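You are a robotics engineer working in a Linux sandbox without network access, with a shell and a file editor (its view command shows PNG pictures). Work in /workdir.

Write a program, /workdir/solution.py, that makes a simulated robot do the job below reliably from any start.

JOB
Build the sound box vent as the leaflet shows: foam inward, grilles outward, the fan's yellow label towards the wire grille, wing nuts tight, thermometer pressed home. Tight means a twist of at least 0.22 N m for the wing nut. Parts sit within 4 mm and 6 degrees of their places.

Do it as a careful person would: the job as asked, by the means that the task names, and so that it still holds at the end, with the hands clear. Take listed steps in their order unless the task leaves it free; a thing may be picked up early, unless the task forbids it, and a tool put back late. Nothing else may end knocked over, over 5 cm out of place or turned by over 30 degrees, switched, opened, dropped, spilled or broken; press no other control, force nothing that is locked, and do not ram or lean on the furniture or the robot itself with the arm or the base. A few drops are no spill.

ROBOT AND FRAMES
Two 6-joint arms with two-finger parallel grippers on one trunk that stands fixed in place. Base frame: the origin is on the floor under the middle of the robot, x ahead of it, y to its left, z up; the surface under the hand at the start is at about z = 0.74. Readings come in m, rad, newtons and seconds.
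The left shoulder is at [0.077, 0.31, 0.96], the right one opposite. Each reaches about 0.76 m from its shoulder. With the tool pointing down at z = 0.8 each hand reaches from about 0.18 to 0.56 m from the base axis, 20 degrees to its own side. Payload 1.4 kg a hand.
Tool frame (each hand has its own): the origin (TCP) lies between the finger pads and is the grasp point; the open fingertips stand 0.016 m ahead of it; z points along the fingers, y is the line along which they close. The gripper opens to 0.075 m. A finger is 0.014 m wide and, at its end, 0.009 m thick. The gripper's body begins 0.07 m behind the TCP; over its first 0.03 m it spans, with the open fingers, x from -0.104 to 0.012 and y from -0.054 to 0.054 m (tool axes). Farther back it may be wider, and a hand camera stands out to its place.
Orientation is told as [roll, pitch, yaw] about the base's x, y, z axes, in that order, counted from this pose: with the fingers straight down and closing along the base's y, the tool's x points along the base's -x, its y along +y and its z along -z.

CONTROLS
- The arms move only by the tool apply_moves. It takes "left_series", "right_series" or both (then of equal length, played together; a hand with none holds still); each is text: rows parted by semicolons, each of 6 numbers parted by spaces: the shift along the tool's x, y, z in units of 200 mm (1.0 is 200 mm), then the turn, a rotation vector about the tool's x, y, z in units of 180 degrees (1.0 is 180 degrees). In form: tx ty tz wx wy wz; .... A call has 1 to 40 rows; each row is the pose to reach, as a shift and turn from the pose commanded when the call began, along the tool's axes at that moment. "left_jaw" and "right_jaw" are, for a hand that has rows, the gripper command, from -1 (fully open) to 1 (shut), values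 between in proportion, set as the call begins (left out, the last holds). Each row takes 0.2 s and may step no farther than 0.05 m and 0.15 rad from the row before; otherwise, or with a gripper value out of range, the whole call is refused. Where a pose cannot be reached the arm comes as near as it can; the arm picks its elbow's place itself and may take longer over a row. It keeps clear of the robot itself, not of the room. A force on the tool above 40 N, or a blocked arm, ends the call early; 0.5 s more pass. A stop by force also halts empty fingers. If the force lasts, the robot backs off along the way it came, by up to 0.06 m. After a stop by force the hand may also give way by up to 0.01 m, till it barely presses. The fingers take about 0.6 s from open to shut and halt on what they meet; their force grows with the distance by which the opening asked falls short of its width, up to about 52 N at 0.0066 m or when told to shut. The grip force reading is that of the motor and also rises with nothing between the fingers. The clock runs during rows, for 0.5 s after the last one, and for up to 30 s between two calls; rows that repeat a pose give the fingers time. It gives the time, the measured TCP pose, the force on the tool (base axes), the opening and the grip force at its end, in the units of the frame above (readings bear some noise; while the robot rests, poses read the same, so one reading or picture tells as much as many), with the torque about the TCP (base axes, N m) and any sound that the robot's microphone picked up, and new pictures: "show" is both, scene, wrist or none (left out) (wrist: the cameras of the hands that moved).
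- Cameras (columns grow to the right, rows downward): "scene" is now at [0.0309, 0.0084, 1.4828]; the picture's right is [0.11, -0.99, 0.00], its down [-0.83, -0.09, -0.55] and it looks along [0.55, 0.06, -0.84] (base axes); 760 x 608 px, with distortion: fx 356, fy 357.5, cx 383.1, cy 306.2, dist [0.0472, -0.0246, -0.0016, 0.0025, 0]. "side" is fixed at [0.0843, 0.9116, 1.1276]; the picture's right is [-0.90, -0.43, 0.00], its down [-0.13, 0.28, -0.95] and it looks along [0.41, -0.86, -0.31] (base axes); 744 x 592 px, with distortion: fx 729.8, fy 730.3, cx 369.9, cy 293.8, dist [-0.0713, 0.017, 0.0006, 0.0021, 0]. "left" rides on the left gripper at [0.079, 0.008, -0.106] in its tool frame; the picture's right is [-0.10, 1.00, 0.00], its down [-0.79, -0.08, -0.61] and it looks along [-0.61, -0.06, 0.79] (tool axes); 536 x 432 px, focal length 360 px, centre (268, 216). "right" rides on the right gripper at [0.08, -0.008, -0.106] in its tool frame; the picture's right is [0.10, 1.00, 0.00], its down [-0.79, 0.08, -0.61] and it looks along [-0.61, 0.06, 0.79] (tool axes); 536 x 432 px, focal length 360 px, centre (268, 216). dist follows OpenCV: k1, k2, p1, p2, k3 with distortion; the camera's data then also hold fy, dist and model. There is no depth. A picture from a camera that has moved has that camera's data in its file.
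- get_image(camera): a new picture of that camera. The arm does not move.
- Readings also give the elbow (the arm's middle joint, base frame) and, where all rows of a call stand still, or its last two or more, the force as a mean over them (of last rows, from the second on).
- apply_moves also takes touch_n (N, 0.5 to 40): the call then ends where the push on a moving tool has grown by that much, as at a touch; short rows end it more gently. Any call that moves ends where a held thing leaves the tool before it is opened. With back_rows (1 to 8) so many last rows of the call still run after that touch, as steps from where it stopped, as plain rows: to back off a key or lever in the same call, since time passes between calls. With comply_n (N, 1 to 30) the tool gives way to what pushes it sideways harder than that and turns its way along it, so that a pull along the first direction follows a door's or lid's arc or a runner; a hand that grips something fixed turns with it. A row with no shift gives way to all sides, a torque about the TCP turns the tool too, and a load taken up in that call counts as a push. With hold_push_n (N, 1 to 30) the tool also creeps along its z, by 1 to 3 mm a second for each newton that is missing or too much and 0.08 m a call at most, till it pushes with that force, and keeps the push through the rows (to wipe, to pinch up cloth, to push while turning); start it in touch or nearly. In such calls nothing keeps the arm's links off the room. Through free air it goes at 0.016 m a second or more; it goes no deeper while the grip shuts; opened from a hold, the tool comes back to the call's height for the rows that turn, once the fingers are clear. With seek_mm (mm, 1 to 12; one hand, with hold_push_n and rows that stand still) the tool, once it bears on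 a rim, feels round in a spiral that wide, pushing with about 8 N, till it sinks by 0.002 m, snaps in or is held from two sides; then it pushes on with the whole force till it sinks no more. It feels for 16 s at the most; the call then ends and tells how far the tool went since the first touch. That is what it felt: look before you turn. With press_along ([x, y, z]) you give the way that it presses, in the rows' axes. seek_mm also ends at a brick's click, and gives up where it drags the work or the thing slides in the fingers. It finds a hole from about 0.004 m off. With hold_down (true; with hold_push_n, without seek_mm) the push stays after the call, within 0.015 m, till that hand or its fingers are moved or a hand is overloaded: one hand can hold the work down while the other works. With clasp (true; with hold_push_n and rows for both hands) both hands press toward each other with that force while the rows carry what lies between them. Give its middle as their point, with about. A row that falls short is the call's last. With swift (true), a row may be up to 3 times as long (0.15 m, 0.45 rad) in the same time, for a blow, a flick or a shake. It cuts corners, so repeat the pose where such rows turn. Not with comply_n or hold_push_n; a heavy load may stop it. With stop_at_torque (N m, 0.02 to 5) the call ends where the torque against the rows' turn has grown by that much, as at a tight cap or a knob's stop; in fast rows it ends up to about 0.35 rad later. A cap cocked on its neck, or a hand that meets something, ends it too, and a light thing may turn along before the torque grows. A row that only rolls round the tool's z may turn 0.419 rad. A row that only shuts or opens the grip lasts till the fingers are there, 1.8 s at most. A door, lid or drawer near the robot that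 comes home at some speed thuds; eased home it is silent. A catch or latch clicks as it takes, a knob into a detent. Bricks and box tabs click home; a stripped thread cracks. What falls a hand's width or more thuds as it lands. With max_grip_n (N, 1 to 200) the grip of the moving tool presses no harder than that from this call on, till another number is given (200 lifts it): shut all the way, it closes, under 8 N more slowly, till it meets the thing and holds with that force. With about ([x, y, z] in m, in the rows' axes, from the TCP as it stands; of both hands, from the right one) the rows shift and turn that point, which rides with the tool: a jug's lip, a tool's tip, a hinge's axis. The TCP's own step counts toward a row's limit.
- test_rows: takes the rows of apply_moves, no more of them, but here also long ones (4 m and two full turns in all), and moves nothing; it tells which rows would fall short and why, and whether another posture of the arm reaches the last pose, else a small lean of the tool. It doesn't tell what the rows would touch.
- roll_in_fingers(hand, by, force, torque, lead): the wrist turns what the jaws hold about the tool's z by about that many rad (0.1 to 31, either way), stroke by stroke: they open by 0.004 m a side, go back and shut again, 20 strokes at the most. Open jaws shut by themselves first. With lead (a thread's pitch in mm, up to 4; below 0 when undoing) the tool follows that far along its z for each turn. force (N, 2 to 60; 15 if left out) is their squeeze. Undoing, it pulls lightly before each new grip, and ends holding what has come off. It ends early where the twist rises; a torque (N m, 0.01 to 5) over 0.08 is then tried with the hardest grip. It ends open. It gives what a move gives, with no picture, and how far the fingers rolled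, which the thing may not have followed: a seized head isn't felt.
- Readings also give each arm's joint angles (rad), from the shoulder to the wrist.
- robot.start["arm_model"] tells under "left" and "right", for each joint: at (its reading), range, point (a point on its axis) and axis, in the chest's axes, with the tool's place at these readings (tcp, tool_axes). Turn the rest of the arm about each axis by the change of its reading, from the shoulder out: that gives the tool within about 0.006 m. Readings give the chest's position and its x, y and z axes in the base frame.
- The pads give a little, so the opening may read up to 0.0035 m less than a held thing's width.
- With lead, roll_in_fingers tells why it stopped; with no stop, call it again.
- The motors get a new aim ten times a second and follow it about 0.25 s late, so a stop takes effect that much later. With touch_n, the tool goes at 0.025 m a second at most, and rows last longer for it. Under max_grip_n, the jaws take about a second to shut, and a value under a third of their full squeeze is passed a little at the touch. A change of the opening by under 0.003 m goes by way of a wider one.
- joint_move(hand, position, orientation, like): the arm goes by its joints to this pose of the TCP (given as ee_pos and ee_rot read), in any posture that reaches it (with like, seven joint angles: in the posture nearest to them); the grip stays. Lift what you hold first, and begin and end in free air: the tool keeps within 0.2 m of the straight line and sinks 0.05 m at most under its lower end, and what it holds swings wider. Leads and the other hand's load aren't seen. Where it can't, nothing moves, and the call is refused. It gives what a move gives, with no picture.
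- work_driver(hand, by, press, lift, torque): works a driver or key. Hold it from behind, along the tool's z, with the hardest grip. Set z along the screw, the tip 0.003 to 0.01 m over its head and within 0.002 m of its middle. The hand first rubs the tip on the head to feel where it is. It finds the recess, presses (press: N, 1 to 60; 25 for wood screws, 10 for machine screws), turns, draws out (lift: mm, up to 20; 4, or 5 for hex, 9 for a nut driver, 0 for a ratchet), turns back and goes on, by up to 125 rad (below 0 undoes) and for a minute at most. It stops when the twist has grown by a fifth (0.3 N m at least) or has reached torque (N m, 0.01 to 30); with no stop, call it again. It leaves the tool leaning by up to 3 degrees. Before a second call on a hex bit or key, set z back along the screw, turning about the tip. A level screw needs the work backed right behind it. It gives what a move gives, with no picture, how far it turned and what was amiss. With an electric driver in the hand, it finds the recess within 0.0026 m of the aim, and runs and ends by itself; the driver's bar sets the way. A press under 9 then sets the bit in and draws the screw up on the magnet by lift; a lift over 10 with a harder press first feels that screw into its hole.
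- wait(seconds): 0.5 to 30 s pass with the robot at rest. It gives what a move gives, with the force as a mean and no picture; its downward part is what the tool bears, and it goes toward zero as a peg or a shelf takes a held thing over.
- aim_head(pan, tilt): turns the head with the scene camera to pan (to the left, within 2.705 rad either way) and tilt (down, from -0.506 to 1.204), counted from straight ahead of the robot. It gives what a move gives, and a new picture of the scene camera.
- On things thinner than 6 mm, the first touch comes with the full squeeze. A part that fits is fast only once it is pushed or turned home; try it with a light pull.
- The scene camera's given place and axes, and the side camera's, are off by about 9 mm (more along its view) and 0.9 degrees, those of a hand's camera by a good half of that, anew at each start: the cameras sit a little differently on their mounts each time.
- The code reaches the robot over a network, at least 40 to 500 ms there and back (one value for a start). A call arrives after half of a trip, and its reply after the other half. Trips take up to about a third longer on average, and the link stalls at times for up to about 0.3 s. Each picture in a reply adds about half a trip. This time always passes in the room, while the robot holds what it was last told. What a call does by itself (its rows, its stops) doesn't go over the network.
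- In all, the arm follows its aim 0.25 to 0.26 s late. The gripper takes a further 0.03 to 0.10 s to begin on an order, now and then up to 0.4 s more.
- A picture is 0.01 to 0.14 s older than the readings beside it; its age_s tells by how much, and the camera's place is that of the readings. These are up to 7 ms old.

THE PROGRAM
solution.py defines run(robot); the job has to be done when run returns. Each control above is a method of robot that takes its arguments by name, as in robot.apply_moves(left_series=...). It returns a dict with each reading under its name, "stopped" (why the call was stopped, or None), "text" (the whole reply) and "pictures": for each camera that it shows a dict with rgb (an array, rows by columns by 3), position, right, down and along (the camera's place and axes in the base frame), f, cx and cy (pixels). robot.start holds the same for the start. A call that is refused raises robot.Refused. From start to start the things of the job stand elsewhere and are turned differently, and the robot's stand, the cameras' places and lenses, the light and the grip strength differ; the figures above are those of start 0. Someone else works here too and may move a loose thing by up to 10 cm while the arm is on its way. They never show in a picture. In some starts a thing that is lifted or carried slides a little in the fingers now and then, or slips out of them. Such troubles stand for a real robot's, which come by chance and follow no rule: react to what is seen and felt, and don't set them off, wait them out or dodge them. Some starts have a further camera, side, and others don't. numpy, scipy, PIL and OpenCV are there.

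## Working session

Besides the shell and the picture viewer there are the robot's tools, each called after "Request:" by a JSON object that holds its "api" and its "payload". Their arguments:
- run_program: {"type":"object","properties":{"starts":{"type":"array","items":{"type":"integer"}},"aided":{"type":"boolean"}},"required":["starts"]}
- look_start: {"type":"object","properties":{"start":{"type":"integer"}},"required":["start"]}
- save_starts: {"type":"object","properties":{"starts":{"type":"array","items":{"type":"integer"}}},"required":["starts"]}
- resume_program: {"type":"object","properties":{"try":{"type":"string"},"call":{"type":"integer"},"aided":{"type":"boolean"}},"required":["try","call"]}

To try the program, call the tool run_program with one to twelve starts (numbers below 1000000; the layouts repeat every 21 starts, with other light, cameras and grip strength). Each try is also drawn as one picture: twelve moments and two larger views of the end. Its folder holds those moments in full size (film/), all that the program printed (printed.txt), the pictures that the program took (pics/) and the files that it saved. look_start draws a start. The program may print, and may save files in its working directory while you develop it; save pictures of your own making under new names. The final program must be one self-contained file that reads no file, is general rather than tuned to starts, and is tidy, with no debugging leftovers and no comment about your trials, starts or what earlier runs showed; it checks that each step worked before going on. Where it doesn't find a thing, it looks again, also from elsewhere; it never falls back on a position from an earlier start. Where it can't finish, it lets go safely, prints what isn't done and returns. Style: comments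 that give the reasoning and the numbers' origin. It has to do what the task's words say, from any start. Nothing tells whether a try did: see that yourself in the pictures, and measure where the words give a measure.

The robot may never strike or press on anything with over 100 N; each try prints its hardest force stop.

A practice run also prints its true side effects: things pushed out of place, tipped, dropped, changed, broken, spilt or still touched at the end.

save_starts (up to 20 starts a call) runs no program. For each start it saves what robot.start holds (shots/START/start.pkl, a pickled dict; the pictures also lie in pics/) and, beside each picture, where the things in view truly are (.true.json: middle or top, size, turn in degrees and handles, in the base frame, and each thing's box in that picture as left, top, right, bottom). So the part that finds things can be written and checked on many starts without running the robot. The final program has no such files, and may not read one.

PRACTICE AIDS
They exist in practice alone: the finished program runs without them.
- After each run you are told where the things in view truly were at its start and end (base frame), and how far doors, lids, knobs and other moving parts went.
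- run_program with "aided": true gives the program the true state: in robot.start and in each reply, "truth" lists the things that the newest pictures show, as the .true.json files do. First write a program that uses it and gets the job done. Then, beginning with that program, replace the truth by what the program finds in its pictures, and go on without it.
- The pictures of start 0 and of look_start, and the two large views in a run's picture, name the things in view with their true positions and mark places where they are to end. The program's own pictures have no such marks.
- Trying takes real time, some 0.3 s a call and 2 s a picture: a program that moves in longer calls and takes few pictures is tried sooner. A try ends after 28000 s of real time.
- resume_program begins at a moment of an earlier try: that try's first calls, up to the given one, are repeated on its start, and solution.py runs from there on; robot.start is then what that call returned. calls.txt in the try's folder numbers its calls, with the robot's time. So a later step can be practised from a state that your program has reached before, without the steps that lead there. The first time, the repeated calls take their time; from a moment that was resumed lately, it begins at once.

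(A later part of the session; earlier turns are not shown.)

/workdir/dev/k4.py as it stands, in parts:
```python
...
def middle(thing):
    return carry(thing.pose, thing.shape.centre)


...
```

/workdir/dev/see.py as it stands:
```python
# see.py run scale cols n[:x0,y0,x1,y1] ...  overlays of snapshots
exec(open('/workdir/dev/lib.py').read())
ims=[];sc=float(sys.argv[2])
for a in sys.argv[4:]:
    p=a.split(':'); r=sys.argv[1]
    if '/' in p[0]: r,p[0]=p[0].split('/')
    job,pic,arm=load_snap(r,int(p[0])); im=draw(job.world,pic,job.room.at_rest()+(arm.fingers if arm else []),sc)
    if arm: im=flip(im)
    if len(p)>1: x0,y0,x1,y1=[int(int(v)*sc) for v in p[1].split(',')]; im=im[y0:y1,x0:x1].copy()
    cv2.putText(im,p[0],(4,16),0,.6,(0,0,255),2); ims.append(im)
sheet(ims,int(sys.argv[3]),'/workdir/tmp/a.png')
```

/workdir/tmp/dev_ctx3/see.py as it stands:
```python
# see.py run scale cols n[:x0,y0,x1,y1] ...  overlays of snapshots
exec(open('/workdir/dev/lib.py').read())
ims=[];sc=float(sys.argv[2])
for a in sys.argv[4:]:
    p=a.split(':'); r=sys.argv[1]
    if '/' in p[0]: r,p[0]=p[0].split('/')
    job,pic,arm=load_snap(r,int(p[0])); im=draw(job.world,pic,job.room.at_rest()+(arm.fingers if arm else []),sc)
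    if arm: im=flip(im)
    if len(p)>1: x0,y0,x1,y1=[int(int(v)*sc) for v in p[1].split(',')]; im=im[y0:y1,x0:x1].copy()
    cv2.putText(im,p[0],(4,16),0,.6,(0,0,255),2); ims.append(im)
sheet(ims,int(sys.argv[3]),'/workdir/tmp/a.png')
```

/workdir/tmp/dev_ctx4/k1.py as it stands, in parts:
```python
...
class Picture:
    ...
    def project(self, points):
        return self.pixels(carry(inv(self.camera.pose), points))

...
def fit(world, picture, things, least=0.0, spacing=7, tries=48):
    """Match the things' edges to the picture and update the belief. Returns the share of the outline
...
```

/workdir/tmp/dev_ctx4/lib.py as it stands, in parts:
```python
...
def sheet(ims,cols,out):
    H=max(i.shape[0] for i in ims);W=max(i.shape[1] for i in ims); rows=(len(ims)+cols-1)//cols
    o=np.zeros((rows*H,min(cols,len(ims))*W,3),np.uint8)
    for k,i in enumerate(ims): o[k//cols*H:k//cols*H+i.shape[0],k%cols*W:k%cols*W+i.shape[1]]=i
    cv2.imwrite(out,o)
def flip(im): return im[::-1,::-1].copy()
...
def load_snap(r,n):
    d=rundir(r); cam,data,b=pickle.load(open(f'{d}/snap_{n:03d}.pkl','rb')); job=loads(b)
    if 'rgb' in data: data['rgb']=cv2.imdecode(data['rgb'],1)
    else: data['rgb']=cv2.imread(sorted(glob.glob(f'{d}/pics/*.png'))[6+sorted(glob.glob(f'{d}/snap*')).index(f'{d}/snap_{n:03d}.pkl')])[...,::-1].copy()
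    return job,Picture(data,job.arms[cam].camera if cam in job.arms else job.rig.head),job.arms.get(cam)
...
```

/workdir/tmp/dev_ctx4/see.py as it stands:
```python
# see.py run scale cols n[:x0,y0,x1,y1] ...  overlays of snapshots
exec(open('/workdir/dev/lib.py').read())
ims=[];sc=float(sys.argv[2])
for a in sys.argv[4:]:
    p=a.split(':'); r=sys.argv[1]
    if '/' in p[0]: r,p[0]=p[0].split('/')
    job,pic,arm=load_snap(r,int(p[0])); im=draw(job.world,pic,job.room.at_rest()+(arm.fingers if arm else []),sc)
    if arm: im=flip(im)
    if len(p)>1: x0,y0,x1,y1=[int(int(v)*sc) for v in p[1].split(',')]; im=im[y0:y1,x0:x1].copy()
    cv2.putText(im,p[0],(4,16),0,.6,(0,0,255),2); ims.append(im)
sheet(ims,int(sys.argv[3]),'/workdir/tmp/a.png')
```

```bash
cd /workdir; cat dev/k1.py
```

```text
# ---------------------------------------------------------------------------------------------
# Shapes: every thing is a few convex solids, each of one material.

GREEN, WOOD, SLOT, DARK, BLUE, METAL, YELLOW, HOLE, PAPER, DIAL, CHROME, OTHER = range(12)
MM = 1e-3


def box(material, x, y, z):
    """A solid between the given limits (mm); a single number is a size about zero."""
    x, y, z = (v if isinstance(v, tuple) else (-v / 2, v / 2) for v in (x, y, z))
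    return material, np.array([[a, b, c] for a in x for b in y for c in z], float)


def rod(material, diameter, span, at=(0, 0), axis=2, sides=16):
    """A cylinder along a coordinate axis, as a prism of the same mean width (mm)."""
    a = (np.arange(sides) + 0.5) * 2 * math.pi / sides
    r = diameter / 2 * (math.pi / sides) / math.sin(math.pi / sides)
    ring = np.stack([at[0] + r * np.cos(a), at[1] + r * np.sin(a)], 1)
    return material, np.vstack([np.insert(ring, axis, s, 1) for s in span])


class Shape:
    def __init__(self, *solids):
        planes, edges, faces, self.first = [], [], [], []
        self.solids = solids
        for material, corners in solids:
            hull = ConvexHull(corners * MM)
            eq = hull.equations
            self.first.append(sum(map(len, planes)))
            planes.append(eq[np.unique(eq.round(5), axis=0, return_index=True)[1]])
            for i, triangle in enumerate(hull.simplices):
                faces.append([*hull.points[triangle], eq[i, :3], [material] * 3])
                for k, j in enumerate(hull.neighbors[i]):
                    if j > i and eq[i, :3] @ eq[j, :3] < 0.9999:
                        edges.append([*hull.points[np.delete(triangle, k)], eq[i, :3], eq[j, :3]])
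        self.material = np.repeat([m for m, _ in solids], [len(p) for p in planes])
        self.planes, self.edges = np.vstack(planes), np.array(edges)
        self.corners = np.vstack([c for _, c in solids]) * MM
        self.centre = (self.corners.min(0) + self.corners.max(0)) / 2
        self.radius = np.linalg.norm(self.corners - self.centre, axis=1).max()
        self.faces = np.array(faces)
        # For keeping clear, each solid but the mere markings counts as the box around it.
        limits = np.array([(c.min(0), c.max(0)) for _, c in solids if np.ptp(c, axis=0).min() > 1.6]) * MM
        self.frames, self.halves = pose(limits.mean(1)), (limits[:, 1] - limits[:, 0]) / 2

    def spots(self):
        """Points strewn over the outside: place, normal, material, and the area each stands for."""
        f, n = self.faces, np.arange(520) + 0.5
        area = np.linalg.norm(np.cross(f[:, 1] - f[:, 0], f[:, 2] - f[:, 0]), axis=1) / 2
        # Small faces get more than their share, since they tell most about a pose.
        share = area ** 0.7 / (area ** 0.7).sum()
        pick = np.searchsorted(np.cumsum(share), n / len(n))
        f, area = f[pick], (area / share / len(n))[pick]
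        u, v = np.sqrt(n * 0.7548777 % 1)[:, None], (n * 0.5698403 % 1)[:, None]
        points = f[:, 0] + u * (f[:, 1] - f[:, 0] + v * (f[:, 2] - f[:, 1]))
        out = self.distance(points + 1e-5 * f[:, 3]) > 0
        return points[out], f[out, 3], f[out, 4, 0].astype(int), area[out]

    def seams(self):
        """Points strewn along the edges: place, direction, and the normals of the two faces."""
        e, n = self.edges, (np.arange(200) + 0.5) / 200
        length = np.linalg.norm(e[:, 1] - e[:, 0], axis=1)
        e = e[np.searchsorted(np.cumsum(length) / length.sum(), n)]
        points = e[:, 0] + (e[:, 1] - e[:, 0]) * (n * 123.607 % 1)[:, None]
        out = self.distance(points + 1e-5 * (e[:, 2] + e[:, 3])) > 0
        return points[out], unit(e[:, 1] - e[:, 0])[out], e[out, 2], e[out, 3]

    def moved(self, T):
        return [(material, carry(T, corners * MM) / MM) for material, corners in self.solids]

    def cast(self, origin, rays):
        """How far along each ray the shape is met (inf if not), and on which of its planes."""
        with np.errstate(divide="ignore", invalid="ignore"):
            slope = rays @ self.planes[:, :3].T
            t = -(self.planes[:, :3] @ origin + self.planes[:, 3]) / slope
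        entry = np.where(slope < 0, t, -np.inf)
        enter = np.maximum.reduceat(entry, self.first, axis=1)
        leave = np.minimum.reduceat(np.where(slope >= 0, t, np.inf), self.first, axis=1)
        far = np.where((enter < leave) & (enter > 0), enter, np.inf).min(1)
        return far, (entry == far[:, None]).argmax(1)

    def distance(self, points):
        """Distance of points from the shape: below zero inside, and never overstated."""
        return np.maximum.reduceat(points @ self.planes[:, :3].T + self.planes[:, 3], self.first, axis=-1).min(-1)


# ---------------------------------------------------------------------------------------------
# What is believed about the room: a tree of poses with one covariance (a Kalman filter).

def spread(xy, z, tilt, yaw):
    """Standard deviations of a pose, from millimetres and degrees."""
    return np.array([xy * MM, xy * MM, z * MM, tilt * DEG, tilt * DEG, yaw * DEG])


class Node:
    """A pose: the parent's, times a known part (read), times an estimated part (T)."""

    def __init__(self, world, name, parent=None, T=None, sigma=None, shape=None):
        self.world, self.name, self.shape, self.read = world, name, shape, np.eye(4)
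        self.slots = np.arange(6) + len(world.cov)
        world.cov = np.pad(world.cov, (0, 6))
        world.nodes.append(self)
        self.put(parent, np.eye(4) if T is None else T, np.zeros(6) if sigma is None else sigma)

    def put(self, parent, T, sigma, level=False):
        self.parent, self.T = parent, np.array(T)
        self.world.cov[self.slots, :] = self.world.cov[:, self.slots] = 0
        self.loosen(sigma, level)

    def loosen(self, sigma, level=False):
        """Add doubt, along the node's own axes or (level) along the base's."""
        R = np.kron(np.eye(2), self.pose[:3, :3].T if level else np.eye(3)) * sigma
        self.world.cov[np.ix_(self.slots, self.slots)] += R @ R.T

    def fade(self, keep, sigma):
        """Forget part of an error that comes and goes, such as play in the gears."""
        self.T = nudge(keep * gap(np.eye(4), self.T))
        self.world.cov[self.slots, :] *= keep
        self.world.cov[:, self.slots] *= keep
        self.loosen(sigma * math.sqrt(1 - keep ** 2))

    def hang(self, parent, sigma):
        """Make the node ride with another parent, where it stands now."""
        self.put(parent, inv(parent.pose) @ self.pose if parent else self.pose, sigma)

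    @property
    def pose(self):
        return (self.parent.pose if self.parent else np.eye(4)) @ self.read @ self.T

    @property
    def line(self):
        return [self] + (self.parent.line if self.parent else [])


def soft(x):
    return 0.5 + 0.5 * np.tanh(x / 2)


class Picture:
    """A picture, its camera's node and, for each pixel, how well it suits each material."""

    def __init__(self, data, camera):
        self.camera, self.rgb = camera, cv2.GaussianBlur(data["rgb"].astype(np.float32), (0, 0), 0.6)
        self.f = np.array([data["f"], data.get("fy", data["f"])])
        self.c = np.array([data["cx"], data["cy"]]) - 0.5
        self.dist = np.array(data.get("dist", np.zeros(5)))
        self.size = np.array(self.rgb.shape[1::-1])
        # Ratios of the colour channels tell the materials apart at any brightness; the limits lie
        # midway between the materials' mean ratios, which colour casts shift by about 0.06.
        logs = np.log(self.rgb + 8)
        bright, red, blue = logs.mean(2), logs[..., 0] - logs[..., 1], logs[..., 2] - logs[..., 1]
        suits = np.ones(red.shape + (OTHER + 1,), np.float32)
        # The table's own ratio (about -0.3) sets its limit, since chrome mirrors up to half of that green.
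        green = red[(red < -0.12) & (blue < 0.02) & (bright > 4)]
        table = np.median(np.append(green, np.full(2000, -0.27)))
        suits[..., GREEN] = soft((table + 0.14 - red) / 0.025) * soft((0.02 - blue) / 0.03)
        suits[..., BLUE] = soft((-red - 0.12) / 0.03) * soft((blue - 0.15) / 0.03)
        suits[..., YELLOW] = soft((-blue - 0.75) / 0.07)
        glare = soft((self.rgb[..., 0] - 248) / 2)
        suits[..., WOOD] = soft((red - blue - 0.19 + 0.1 * glare) / 0.028) * soft((red + 0.03) / 0.025) * (1 - suits[..., YELLOW])
        grey = np.clip(1 - suits[..., [GREEN, BLUE, YELLOW, WOOD]].sum(2), 0, 1)
        suits[..., WOOD] = np.maximum(suits[..., WOOD], 0.7 * glare * soft((red - blue - 0.02) / 0.01))
        suits[..., SLOT] = np.maximum(suits[..., WOOD], grey)
        suits[..., DARK] = np.maximum(grey * soft((math.log(88) - bright) / 0.09), soft((math.log(42) - bright) / 0.09))
        suits[..., METAL] = grey * soft((bright - math.log(72)) / 0.12)
        suits[..., PAPER] = grey * soft((bright - math.log(150)) / 0.08)
        suits[..., DIAL] = (1 - suits[..., GREEN]) * soft((bright - math.log(95)) / 0.1)
        suits[..., CHROME] = np.maximum(grey, 0.45 * suits[..., GREEN])
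        # Beyond the table, and on the robot, most is grey.
        self.unknown = 0.45 + 0.5 * np.clip(grey - suits[..., PAPER], 0, 1)
        self.edge_maps = {}
        self.suits = suits

    def pixels(self, points):
        """Pixels of points given in the camera's axes."""
        p = points[..., :2] / np.maximum(points[..., 2:], 1e-3)
        if self.dist.any():
            k1, k2, p1, p2, k3 = self.dist
            x, y = p[..., 0], p[..., 1]
            r2 = np.minimum(x * x + y * y, 2.5)
            k = 1 + r2 * (k1 + r2 * (k2 + r2 * k3))
            p = np.stack([x * k + 2 * p1 * x * y + p2 * (r2 + 2 * x * x),
                          y * k + 2 * p2 * x * y + p1 * (r2 + 2 * y * y)], -1)
        return p * self.f + self.c

    def project(self, points):
        return self.pixels(carry(inv(self.camera.pose), points))

    def rays(self, pixels):
        """Directions (base frame) through pixels, scaled to a depth of one."""
        p = np.concatenate([(pixels - self.c) / self.f, np.ones(pixels.shape[:-1] + (1,))], -1)
        for _ in range(4 * self.dist.any()):
            p[..., :2] += (pixels - self.pixels(p)) / self.f
        return p @ self.camera.pose[:3, :3].T

    def edges(self, reach):
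        """For six directions: how much more of an edge lies within reach of each pixel than is usual around it."""
        if reach not in self.edge_maps:
            dx, dy = (cv2.Sobel(self.rgb, -1, k, 1 - k) / 4 / (self.rgb.mean(2, keepdims=True) + 30) for k in (1, 0))
            steep, maps = (dx * dx + dy * dy).mean(2) + 1e-9, []
            for angle in np.arange(6) * math.pi / 6:
                across = ((dx * math.cos(angle) + dy * math.sin(angle)) ** 2).mean(2)
                edge = (1 - np.exp(-across / 0.1 ** 2)) * (across / steep) ** 4
                edge = cv2.blur(cv2.dilate(edge, np.ones((reach | 1,) * 2)), (reach | 1,) * 2)
                maps.append(edge - 0.7 * cv2.blur(edge, (4 * reach + 15,) * 2))
            self.edge_maps[reach] = np.array(maps)
        return self.edge_maps[reach]

    def inside(self, pixels, margin=3):
        return ((pixels > margin) & (pixels < self.size - 1 - margin)).all(-1)

    def suit(self, pixels, material):
        i = np.clip(np.rint(pixels), 0, self.size - 1).astype(int)
        return self.suits[i[..., 1], i[..., 0], material]


class World:
    def __init__(self):
        self.nodes, self.cov = [], np.zeros((0, 0))
        self.random = np.random.default_rng(0)

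    def save(self):
        return self.cov.copy(), [(node.parent, node.T) for node in self.nodes]

    def restore(self, saved):
        self.cov = saved[0].copy()
        for node, (parent, T) in zip(self.nodes, saved[1]):
            node.parent, node.T = parent, T

    def cast(self, origin, rays, without=()):
        """For rays from one point: the depth, node number, material and normal of what they meet."""
        depth, who = np.full(len(rays), np.inf), np.full(len(rays), -1)
        material, normal = np.full(len(rays), OTHER), np.zeros((len(rays), 3))
        ways = unit(rays)
        for number, node in enumerate(self.nodes):
            if node.shape is None or node in without:
                continue
            T, shape = node.pose, node.shape
            middle = carry(T, shape.centre) - origin
            reach = middle @ middle - shape.radius ** 2
            near = np.flatnonzero(ways @ middle > (math.sqrt(reach) if reach > 0 else -np.inf))
            if len(near):
                far, plane = shape.cast(carry(inv(T), origin), rays[near] @ T[:3, :3])
                hit = far < depth[near]
                near, plane = near[hit], plane[hit]
                depth[near], who[near], material[near] = far[hit], number, shape.material[plane]
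                normal[near] = shape.planes[plane, :3] @ T[:3, :3].T
        return depth, who, material, normal

    def outline(self, picture, things, spacing):
        """Points on those edges of the things that the picture should show, and what lies either side."""
        C = picture.camera.pose
        ends, owner = [], []
        for thing in things:
            T, e = thing.pose, thing.shape.edges
            front = np.einsum("ij,ikj->ik", carry(inv(T), C[:3, 3]) - e[:, 0], e[:, 2:]) > 0
            crease = (e[:, 2] * e[:, 3]).sum(1) < 0.6
            e = e[(front[:, 0] != front[:, 1]) | (front.all(1) & crease)]
            ends.append(np.stack([carry(T, e[:, 0]), carry(T, e[:, 1])], 1))
            owner += [self.nodes.index(thing)] * len(e)
        ends, owner = np.vstack(ends), np.array(owner)
        span = np.linalg.norm(np.diff(picture.project(ends), axis=1)[:, 0], axis=1)
        count = np.clip(np.ceil(span / spacing), 1, 40).astype(int)
        edge = np.repeat(np.arange(len(ends)), count)
        share = (np.arange(len(edge)) - np.repeat(np.cumsum(count) - count, count) + 0.5) / count[edge]
        way = ends[edge, 1] - ends[edge, 0]
        X = ends[edge, 0] + share[:, None] * way
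        pixel, depth = picture.project(X), (X - C[:3, 3]) @ C[:3, 2]
        along = unit(picture.project(X + 1e-3 * way) - pixel)
        across = along[:, ::-1] * [1, -1]
        keep = picture.inside(pixel) & (depth > 0.03)
        s = dict(X=X, pixel=pixel, depth=depth, along=along, across=across, edge=edge, owner=owner[edge],
                 length=np.minimum(span / count, spacing)[edge])
        s = {k: v[keep] for k, v in s.items()}
        sides = s["pixel"] + np.array([-0.8, 0.8, -2.4, 2.4])[:, None, None] * s["across"]
        found = [v.reshape((4, -1) + v.shape[1:]) for v in self.cast(C[:3, 3], picture.rays(sides).reshape(-1, 3))]
        far, who, material, normal = (v[:2] for v in found)
        step = far - s["depth"]
        seen = (step > -0.004 - 0.01 * s["depth"]).all(0) & (who == s["owner"]).any(0)
        apart = (material[0] != material[1]) | ((normal[0] * normal[1]).sum(1) < 0.6) | (step.max(0) > 0.02)
        # An edge within one material, or before something unknown, often does not show; nor does a sliver's colour.
        sliver = material != found[2][2:]
        plain = np.where(material[0] == material[1], 0.25, np.where((material >= CHROME).any(0), 0.6, 1.0))
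        s.update(material=material.T, up=normal[..., 2].T, plain=plain * np.where(sliver.any(0), 0.3, 1), sliver=sliver.T)
        return {k: v[seen & apart] for k, v in s.items()}

    def slopes(self, picture, s):
        """How many pixels each outline point moves across its edge for each unknown of the filter."""
        C = picture.camera.pose
        push = np.stack([((picture.project(s["X"] + 1e-5 * e) - s["pixel"]) * s["across"]).sum(1) for e in np.eye(3)], 1) * 1e5
        J = np.zeros((len(push), len(self.cov)))
        rides = {}
        for number in np.unique(s["owner"]):
            for node in self.nodes[number].line:
                rides[node] = rides.get(node, 0) + 1.0 * (s["owner"] == number)
        for node in picture.camera.line:
            rides[node] = rides.get(node, 0) - np.ones(len(push))
        for node, sign in rides.items():
            T = node.pose
            J[:, node.slots] = sign[:, None] * np.hstack([push @ T[:3, :3], np.cross(s["X"] - T[:3, 3], push) @ T[:3, :3]])
        return J

    def shift(self, change):
        for node in self.nodes:
            if change[node.slots].any():
                node.T = node.T @ nudge(change[node.slots])


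# Rough brightness of each material's upper faces; upright faces are about two thirds as bright.
SHADE = np.array([110, 180, 90, 50, 90, 0, 170, 55, 230, 0, 0, 0])


def edge_peaks(picture, s, reach, most=6):
    """The likeliest places (pixels across the edge) and their strengths for each outline point."""
    offsets = np.arange(-2 * reach - 4, 2 * reach + 5) / 2
    line = s["pixel"][:, None] + offsets[:, None] * s["across"][:, None]
    tap = (s["along"] * s["length"][:, None] / 3)[:, None]
    profile = sum(cv2.remap(picture.rgb, (line + k * tap).astype(np.float32), None, cv2.INTER_CUBIC,
                            borderMode=cv2.BORDER_REPLICATE) for k in (-1, 0, 1)) / 3
    rise = (profile[:, 6:-2] - profile[:, 2:-6])
    steep = np.sqrt((rise ** 2).mean(2))
    light = (profile[:, 6:-2] + profile[:, 2:-6]).mean(2) / 2 + 30
    suits = [np.maximum(picture.suit(part, s["material"][:, k, None]), 0.5 * s["sliver"][:, k, None])
             for k, part in enumerate((line[:, :-8], line[:, 8:]))]
    contrast = np.maximum(steep, 0.6 * np.sqrt(((profile[:, 8:] - profile[:, :-8]) ** 2).mean(2))) / light
    strength = (1 - np.exp(-(contrast / 0.1) ** 2)) * (0.12 + 0.88 * suits[0]) * (0.12 + 0.88 * suits[1])
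    shade = SHADE[s["material"]] * (0.67 + 0.33 * np.clip(s["up"], 0, 1))
    brighter = np.where(shade.min(1) > 0, np.log((shade[:, 1] + 1) / (shade[:, 0] + 1)), 0)
    wrong_way = rise.mean(2) * brighter[:, None] < 0
    strength *= np.where(wrong_way, np.exp(-(brighter[:, None] / 0.4) ** 2), 1) * picture.inside(line[:, 4:-4], 1)
    a, b, c = steep[:, :-2], steep[:, 1:-1], steep[:, 2:]
    strength = np.where((b >= a) & (b > c), strength[:, 1:-1], 0)
    place = offsets[5:-5] + 0.25 * (a - c) / np.minimum(a - 2 * b + c, -1e-6)
    best = np.argsort(-strength, axis=1)[:, :most]
    strength = np.take_along_axis(strength, best, 1)
    return np.where(strength > 0, np.take_along_axis(place, best, 1), 0), strength


def settle(A, places, strength, weight, z, widths):
    """Climb from the guesses z (whitened unknowns) to the nearest good matches; return them with scores."""
    for width in widths:
        w = strength * np.exp(-0.5 * ((places - (z @ A.T)[..., None]) / width) ** 2)
        total = w.sum(-1)
        trust = total / (total + 0.12) * weight / max(width, 1.0) ** 2
        target = (w * places).sum(-1) / (total + 1e-9)
        H = (A.T * trust[:, None]) @ A + np.eye(A.shape[1])
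        z = np.linalg.solve(H, ((trust * target) @ A)[..., None])[..., 0]
    w = (strength * np.exp(-0.5 * ((places - (z @ A.T)[..., None]) / widths[-1]) ** 2)).max(-1)
    return z, w, trust


def fit(world, picture, things, least=0.0, spacing=7, tries=48):
    """Match the things' edges to the picture and update the belief. Returns the share of the outline
    that was found; if that is under `least`, the belief stays as it was."""
    before = [node.T for node in world.nodes]
    values, vectors = np.linalg.eigh(world.cov)
    L = vectors[:, values > 1e-14] * np.sqrt(values[values > 1e-14])
    state, share = np.zeros(L.shape[1]), 0.0
    for stage in range(3):
        s = world.outline(picture, things, spacing)
        if s["length"].sum() < 30:
            share = 0.0
            break
        # Only the few directions that this picture depends on are searched.
        U, gains, V = np.linalg.svd(world.slopes(picture, s) @ L, full_matrices=False)
        V = V[gains > 0.05 * math.sqrt(len(U)) / 4]
        A = U[:, :len(V)] * gains[:len(V)]
        z0 = V @ state
        sigma = np.sqrt((A ** 2).sum(1).mean())
        reach = int(np.clip(2.5 * sigma + 4, 6, 45 if stage == 0 else 10 if stage == 1 else 6))
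        places, strength = edge_peaks(picture, s, reach)
        places = places + (A @ z0)[:, None]
        # Points of one edge share their errors (0.5 px of blur, 0.25 mm of shape), so long edges count less.
        run = np.bincount(s["edge"], s["length"])[s["edge"]]
        noise = 0.5 ** 2 + (0.25 * MM * picture.f[0] / s["depth"]) ** 2
        worth = s["plain"] * s["length"] / np.sqrt(12 * np.maximum(run, 12))
        if stage == 0:
            z = world.random.normal(size=(tries, len(V))) * np.linspace(0, 1.4, tries)[:, None]
            wide = np.geomspace(np.clip(sigma / 2, 1.5, 9), 1.2, 12)
        else:
            z, wide = z0[None], np.geomspace(2.5 if stage == 1 else 1.3, 1.0, 6)
        z, found, trust = settle(A, places, strength, worth / noise, z, wide)
        best = np.argmax(np.log(found + 0.12) @ worth - 0.5 * (z ** 2).sum(1))
        change = V.T @ z[best] - state
        world.shift(L @ change)
        state += change
        share = np.average(found[best], weights=s["plain"] * s["length"]) * (state @ state < 25 + 2 * len(V))
        world.last = dict(s, found=found[best], off=np.take_along_axis(places - (A @ z[best])[:, None], np.argmax(strength * np.exp(-0.5 * ((places - (A @ z[best])[:, None]) / 1.5) ** 2), 1)[:, None], 1)[:, 0], z=z[best])  # DEV
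    if share <= least:
        for node, T in zip(world.nodes, before):
            node.T = T
        return share
    B = L @ V.T
    world.cov -= B @ (np.eye(len(V)) - np.linalg.inv((A.T * trust[best]) @ A + np.eye(len(V)))) @ B.T
    return share


def backdrop(world, picture, thing, poses):
    """Depth, and the log-likelihood of each pixel without the thing, where it may show at these poses."""
    middle = carry(inv(picture.camera.pose), carry(poses, thing.shape.centre))
    reach = thing.shape.radius * picture.f[0] / np.maximum(middle[:, 2:], 0.08) * 1.5
    low = np.clip((picture.pixels(middle) - reach).min(0), 0, picture.size - 4).astype(int)
    high = np.clip((picture.pixels(middle) + reach).max(0), low + 3, picture.size).astype(int)
    step = int(max(1, math.sqrt(np.prod(high - low) / 15000)))
    grid = np.stack(np.meshgrid(*(np.arange(a, b, step) + (step - 1) / 2 for a, b in zip(low, high))), -1)
    hidden = [node for node in world.nodes if thing in node.line]
    depth, _, material, _ = world.cast(picture.camera.pose[:3, 3], picture.rays(grid.reshape(-1, 2)), hidden)
    depth, material = (np.kron(v.reshape(grid.shape[:2]), np.ones((step, step), int))[:high[1] - low[1], :high[0] - low[0]]
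                       for v in (depth, material))
    window = np.s_[low[1]:high[1], low[0]:high[0]]
    maps = np.zeros((2,) + picture.rgb.shape[:2], np.float32)
    suit = np.take_along_axis(picture.suits[window], material[..., None], 2)[..., 0]
    maps[0][window], maps[1][window] = depth, np.log(0.1 + np.where(material == OTHER, picture.unknown[window], suit))
    return maps


def likeness(picture, shape, poses, maps, thin=1):
    """For each pose: how much better the picture is explained with the shape there (summed over its
    pixels), how many pixels of it should show, and the share of them that suit their material."""
    points, normals, material, area = (v[::thin] for v in shape.spots)
    points, normals = points.astype(np.float32), normals.astype(np.float32)
    result = []
    for first in range(0, len(poses), 2000):
        T = (inv(picture.camera.pose) @ poses[first:first + 2000]).astype(np.float32)
        X = carry(T, points)
        facing = -(carry(inv(T), np.zeros(3)) @ -normals.T + (points * normals).sum(1))
        which, spot = np.nonzero((facing > 0) & (X[..., 2] > 0.03))
        X, facing = X[which, spot], facing[which, spot]
        pixel = picture.pixels(X)
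        x, y = np.clip(np.rint(pixel), 0, picture.size - 1).astype(int).T
        size = thin * area[spot] * facing * picture.f[0] ** 2 / X[:, 2] ** 3
        size *= picture.inside(pixel, 0) & (X[:, 2] < maps[0, y, x] + 0.006)
        suit = picture.suits[y, x, material[spot]]
        gain = np.where(np.isin(material[spot], (OTHER, HOLE)), 0, np.log(0.1 + suit) - maps[1, y, x])
        result.append([np.bincount(which, v * size, len(T)) for v in (gain, 1, suit)])
    gain, size, suited = np.hstack(result)
    return gain, size, suited / np.maximum(size, 1)


def edginess(picture, shape, poses, maps, reach):
    """For each pose: how well the picture shows edges within reach (pixels) of the shape's own."""
    points, ways, one, two = shape.seams
    T = inv(picture.camera.pose) @ poses
    a, b = (carry(inv(T), np.zeros(3)) @ normals.T > (points * normals).sum(1) for normals in (one, two))
    which, spot = np.nonzero((a != b) | (a & ((one * two).sum(1) < 0.6)))
    X = carry(T, points)[which, spot]
    pixel = picture.pixels(X)
    along = picture.pixels(X + 1e-3 * (T[which, :3, :3] @ ways[spot, :, None])[..., 0]) - pixel
    x, y = np.clip(np.rint(pixel), 0, picture.size - 1).astype(int).T
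    length = np.linalg.norm(along, axis=1) * picture.inside(pixel, 0) * (X[:, 2] < maps[0, y, x] + 0.006)
    found = picture.edges(reach)[np.rint(np.arctan2(along[:, 0], -along[:, 1]) * 6 / math.pi).astype(int) % 6, y, x]
    return np.bincount(which, found * length, len(T)) / (np.bincount(which, length, len(T)) + 1)


def distinct(shape, poses, rank, count):
    """The numbers of the best poses that differ from each other."""
    marks, rank, chosen = carry(poses, shape.centre + 0.6 * shape.radius * np.eye(3)), rank.copy(), []
    while len(chosen) < count and np.isfinite(rank.max()):
        chosen.append(k := rank.argmax())
        # A pose's neighbours lose some rank, so that other places get their turn too.
        rank -= 0.1 * abs(rank[k]) * (np.linalg.norm((marks - marks[k]).mean(1), axis=1) < shape.radius)
        rank[np.linalg.norm(marks - marks[k], axis=2).max(1) < 0.25 * shape.radius + 0.003] = -np.inf
    return chosen


def hunt(world, picture, thing, poses, sigma, keep=3, bonus=0.0, twins=()):
    """Find a thing among many guessed poses: rank them by colour, then by edges too; improve the best by
    trial; match the best of those exactly, and last the poses that look nearly the same (twins: turns about
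    its middle, in degrees). The belief is updated with the best match, whose merit is returned."""
    shape, maps = thing.shape, backdrop(world, picture, thing, poses)
    gain, size, _ = likeness(picture, shape, poses, maps, 4)
    fullest = max(size[gain.argmax()], 30)
    blur = sigma[0] * picture.f[0] / np.linalg.norm(poses[gain.argmax(), :3, 3] - picture.camera.pose[:3, 3])
    chosen = np.argsort(-gain - bonus * fullest)[:5000]
    poses, bonus = poses[chosen], np.broadcast_to(bonus, len(poses))[chosen]

    def worth(T, scale):
        gain, size, _ = likeness(picture, shape, T, maps, 2)
        return gain + 4 * size * edginess(picture, shape, T, maps, int(np.clip(scale * blur, 1, 9)) | 1)

    chosen = distinct(shape, poses, worth(poses, 1) + bonus * fullest, 8 * keep)
    poses, bonus = poses[chosen], bonus[chosen]
    for scale in (1, 0.7, 0.4, 0.25):
        steps = world.random.normal(size=(len(poses), 30, 6)) * sigma * np.linspace(0, scale, 30)[:, None]
        middles = pose(carry(poses, shape.centre))[:, None]
        near = middles @ nudge(steps.reshape(-1, 6)).reshape(-1, 30, 4, 4) @ inv(middles) @ poses[:, None]
        rank = worth(near.reshape(-1, 4, 4), scale).reshape(-1, 30)
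        poses = near[range(len(poses)), rank.argmax(1)]
    start, results = world.save(), []

    def match(T, extra):
        thing.put(None, T, 0.7 * sigma, level=True)
        share = fit(world, picture, [thing], tries=12)
        colour, seen, _ = likeness(picture, shape, thing.pose[None], maps)
        merit = (colour[0] + 4 * (share - 0.25) * seen[0]) / (seen[0] + 0.3 * fullest)
        results.append((merit + extra, extra, thing.pose, world.save(), (share, colour[0], seen[0])))
        world.restore(start)

    for k in distinct(shape, poses, rank.max(1) + bonus * fullest, keep):
        match(poses[k], bonus[k])
    _, extra, T = max(results, key=lambda r: r[0])[:3]
    for angle in twins:
        middle = pose(carry(T, shape.centre))
        match(middle @ pose(R=turn(2, angle * DEG)) @ inv(middle) @ T, extra)
    best = max(results, key=lambda r: r[0])
    world.restore(best[3])
    world.note = best[4], [round(r[0], 2) for r in results]  # DEV
    return best[0] - best[1]
```

```bash
cd /workdir; export OMP_NUM_THREADS=1 OPENBLAS_NUM_THREADS=1; python dev/see.py 021_start85 1.0 3 26 29 31 64 66 106; cat dev/lib.py | head -80
```

```text
# loads the pieces into one namespace, plus drawing helpers
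import os,pickle,json,glob,sys
for _k in sorted(glob.glob('/workdir/dev/k[0-9].py')): exec(compile(open(_k).read(),_k,'exec'))
np.set_printoptions(suppress=True,linewidth=170,precision=3)
def cam_pose(p): 
    R=np.stack([p['right'],p['down'],p['along']],1); u,_,v=np.linalg.svd(R); return pose(p['position'],u@v)
def read_pose(o,h): return pose(o[h+'_ee_pos'],Rotation.from_euler('xyz',o[h+'_ee_rot']).as_matrix()@DOWN)
def draw(world,pic,things,sc=2,rot=None,col=(0,255,255),im=None):
    if im is None: im=cv2.resize(np.clip(pic.rgb,0,255).astype(np.uint8)[...,::-1],None,fx=sc,fy=sc,interpolation=cv2.INTER_CUBIC)
    s=world.outline(pic,things,3)
    for p in s['pixel']:
        x,y=((p+.5)*sc-.5).round().astype(int); im[y,x]=col
        if sc>=2: im[y,min(x+1,im.shape[1]-1)]=col
    return im
def sheet(ims,cols,out):
    H=max(i.shape[0] for i in ims);W=max(i.shape[1] for i in ims); rows=(len(ims)+cols-1)//cols
    o=np.zeros((rows*H,min(cols,len(ims))*W,3),np.uint8)
    for k,i in enumerate(ims): o[k//cols*H:k//cols*H+i.shape[0],k%cols*W:k%cols*W+i.shape[1]]=i
    cv2.imwrite(out,o)
def flip(im): return im[::-1,::-1].copy()
def bundle(views,builders,par,free,rounds=3,prior=3.,first_tries=100,verbose=True):
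    """views: list of (world,pic,things); builders: {node name: f(par)->list of solids}"""
    free=list(free); par=dict(par); p0=np.array([par[k] for k in free],float)
    covs=[v[0].cov.copy() for v in views]; T0=[[n.T.copy() for n in v[0].nodes] for v in views]
    for it in range(rounds):
        shapes={k:Shape(*f(par)) for k,f in builders.items()}
        dC={}
        for k,f in builders.items():
            base=np.vstack([c for _,c in f(par)]); dC[k]=np.stack([(np.vstack([c for _,c in f({**par,p:par[p]+.01})])-base)*100*MM for p in free],-1)
        H=np.eye(len(free))/prior**2; g=-(np.array([par[k] for k in free])-p0)/prior**2; qs=[];rs=[]
        for (w,pic,things),cov,Ts in zip(views,covs,T0):
            for n in w.nodes:
                if n.name in shapes: n.shape=shapes[n.name]
            w.cov=cov.copy() if it==0 else cov*1.0
            q=fit(w,pic,things,tries=first_tries if it==0 else 1,spacing=5); qs.append(q)
            if q<=0: continue
            s=dict(w.last); s['pixel']=pic.project(s['X'])
            push=np.stack([((pic.project(s["X"]+1e-5*e)-s["pixel"])*s["across"]).sum(1) for e in np.eye(3)],1)*1e5
            Jp=np.zeros((len(push),len(free)))
            for num in np.unique(s['owner']):
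                n=w.nodes[num]
                if n.name not in shapes: continue
                m=s['owner']==num; X=carry(inv(n.pose),s['X'][m]); e=n.shape.edges; d=e[:,1]-e[:,0]
                t=np.clip(((X[:,None]-e[:,0])*d).sum(2)/(d*d).sum(1),0,1); k=np.linalg.norm(X[:,None]-e[:,0]-t[...,None]*d,axis=2).argmin(1); t=t[np.arange(len(X)),k]
                i=[np.linalg.norm(e[k,j][:,None]-n.shape.corners,axis=2).argmin(1) for j in(0,1)]
                dX=(1-t)[:,None,None]*dC[n.name][i[0]]+t[:,None,None]*dC[n.name][i[1]]
                Jp[m]=np.einsum('ij,ijk->ik',push[m]@n.pose[:3,:3],dX)
            val,vec=np.linalg.eigh(cov); Lc=vec[:,val>1e-14]*np.sqrt(val[val>1e-14])
            A=w.slopes(pic,s)@Lc; wt=np.exp(-.5*(s['off']/1.5)**2)*(s['found']>.05)*s['length']/20/.25
            r=s['off']; Haa=(A.T*wt)@A+np.eye(A.shape[1]); Hap=(A.T*wt)@Jp; K=np.linalg.solve(Haa,Hap)
            H+=(Jp.T*wt)@Jp-Hap.T@K; g+=(Jp.T*wt)@r-K.T@((A.T*wt)@r); rs.append(np.sqrt(wt@r**2/wt.sum()))
        d=np.linalg.solve(H,g)
        for k,v in zip(free,d): par[k]+=v
        if verbose: print('round',it,'q %.3f'%np.mean(qs),'rms %.3f'%np.mean(rs),'step %.2f'%np.abs(d).max())
    sd=np.sqrt(np.diag(np.linalg.inv(H)))
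    if verbose: print(', '.join('%s %.2f(%.2f)'%(k,par[k],e) for k,e in zip(free,sd)))
    return par
class Fake:
    def __init__(s,log): s.start=log[0][2]
def say(*a): print(*[round(float(x),2) if isinstance(x,(float,np.floating)) else np.round(x,2) if isinstance(x,tuple) else x for x in a])
_say=say
exec(open('/workdir/dev/xlog.py').read()); 
def say(*a): print(*map(_f,a))
def snap(*a): pass
def rundir(r): return glob.glob('/workdir/runs/%s*'%r)[0]
def load_snap(r,n):
    d=rundir(r); cam,data,b=pickle.load(open(f'{d}/snap_{n:03d}.pkl','rb')); job=loads(b)
    if 'rgb' in data: data['rgb']=cv2.imdecode(data['rgb'],1)
    else: data['rgb']=cv2.imread(sorted(glob.glob(f'{d}/pics/*.png'))[6+sorted(glob.glob(f'{d}/snap*')).index(f'{d}/snap_{n:03d}.pkl')])[...,::-1].copy()
    return job,Picture(data,job.arms[cam].camera if cam in job.arms else job.rig.head),job.arms.get(cam)
def load_state(r,n): return loads(pickle.load(open(f'{rundir(r)}/state_{n:03d}.pkl','rb'))[1])
def refresh(job):
    for n in job.world.nodes:
        if n.shape is not None and n.name not in SHAPES and n.shape.material.max()>=10 and not hasattr(n.shape,'ok'):
            n.shape.ok=1
            if n.name in('link','hand','camera','finger') and n.shape.material.max()==10: n.shape.material=np.where(n.shape.material==10,OTHER,n.shape.material)
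    return job
```

View /workdir/tmp/a.png

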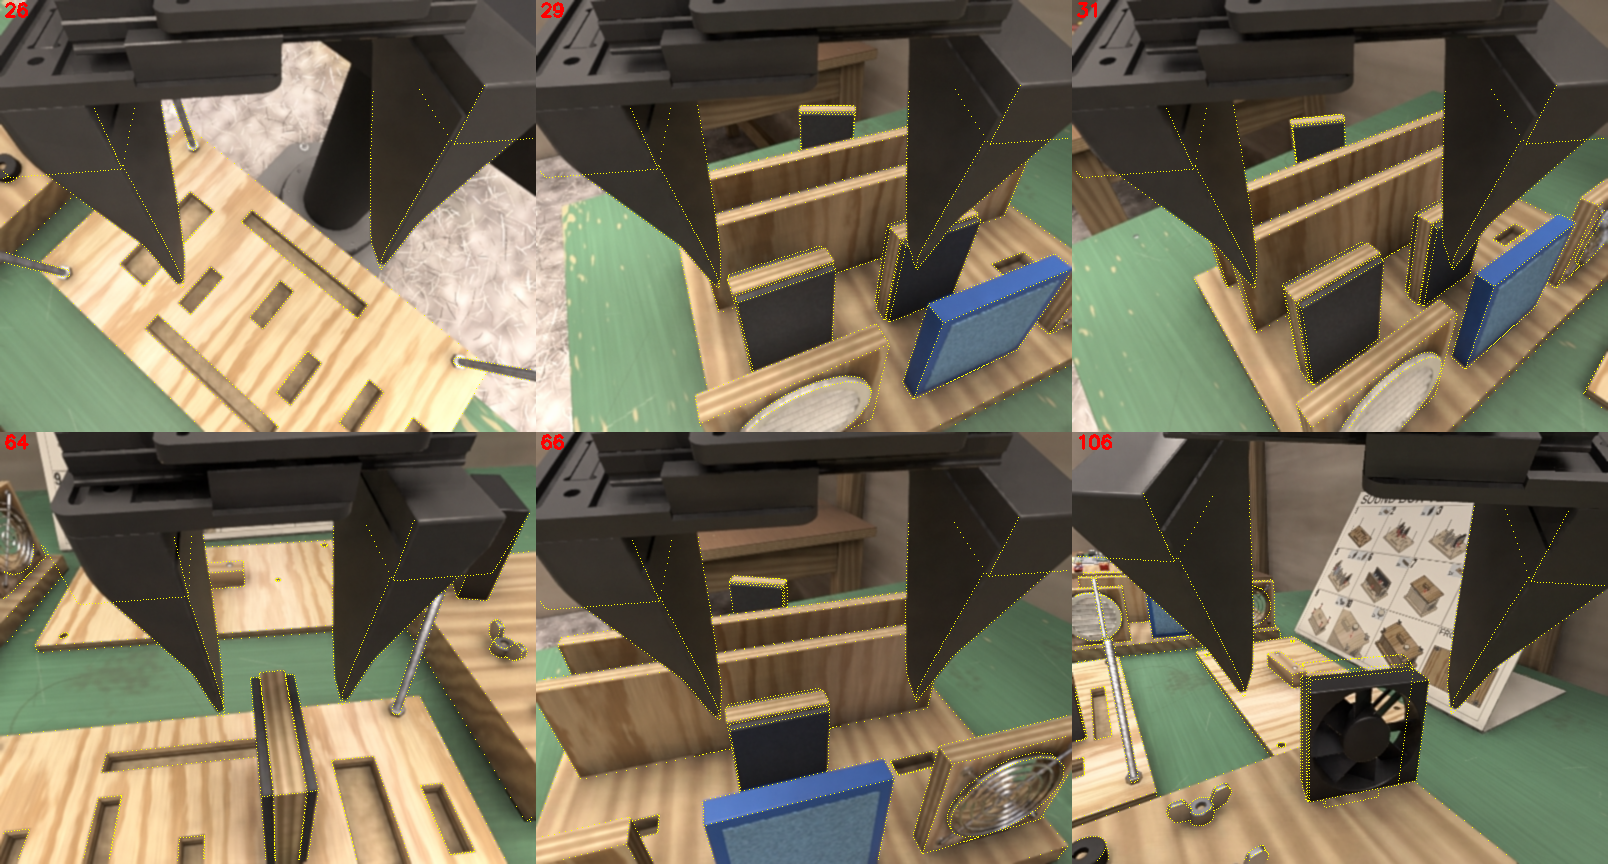

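```bash
cd /workdir; export OMP_NUM_THREADS=1 OPENBLAS_NUM_THREADS=1; cat > tmp/d1.py <<'EOF'
exec(open('/workdir/dev/lib.py').read())
ims=[]
for r,n,kind,k in eval(sys.argv[1]):
    job,pic,arm=load_snap(r,n); th=job.room.things[kind][k]; w=job.world
    sh=fit(w,pic,[th],tries=1); s=w.last
    sc=3; im=cv2.resize(np.clip(pic.rgb,0,255).astype(np.uint8)[...,::-1],None,fx=sc,fy=sc,interpolation=cv2.INTER_CUBIC)
    for p,f,pl in zip(s['pixel'],s['found'],s['plain']):
        cv2.circle(im,tuple(((p+.5)*sc).astype(int)),1+int(pl*2.5),(0,int(255*min(1,f*1.5)),int(255*(1-f))),-1)
    c=(pic.project(middle(th))*sc).astype(int); x0,y0=np.clip(c-260,0,pic.size*sc-520)
    print(r,n,sh); 
    col=np.array([[0,160,0],[60,160,220],[0,0,0],[40,40,40],[255,80,0],[180,180,180],[0,255,255]])
    cl=(pic.suits[...,[0,1,3,4,5,6]]@col[[0,1,3,4,5,6]]).clip(0,255); cl[...,2]+=150*pic.suits[...,3]
    cl=cv2.resize(cl.clip(0,255).astype(np.uint8),None,fx=sc,fy=sc)
    ims+=[flip(im[y0:y0+520,x0:x0+520]),flip(cl[y0:y0+520,x0:x0+520])]
sheet(ims,4,'/workdir/tmp/a.png')
EOF
python tmp/d1.py "[('021_start85',29,'baffle',2),('021_start85',66,'baffle',1),('021_start85',64,'baffle',2),('021_start85',41,'baffle',2)]"
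```

```text
021_start85 29 0.16987761473836221
021_start85 66 0.31968928777875044
021_start85 64 0.4676530652080417
021_start85 41 0.2847984012123878
```

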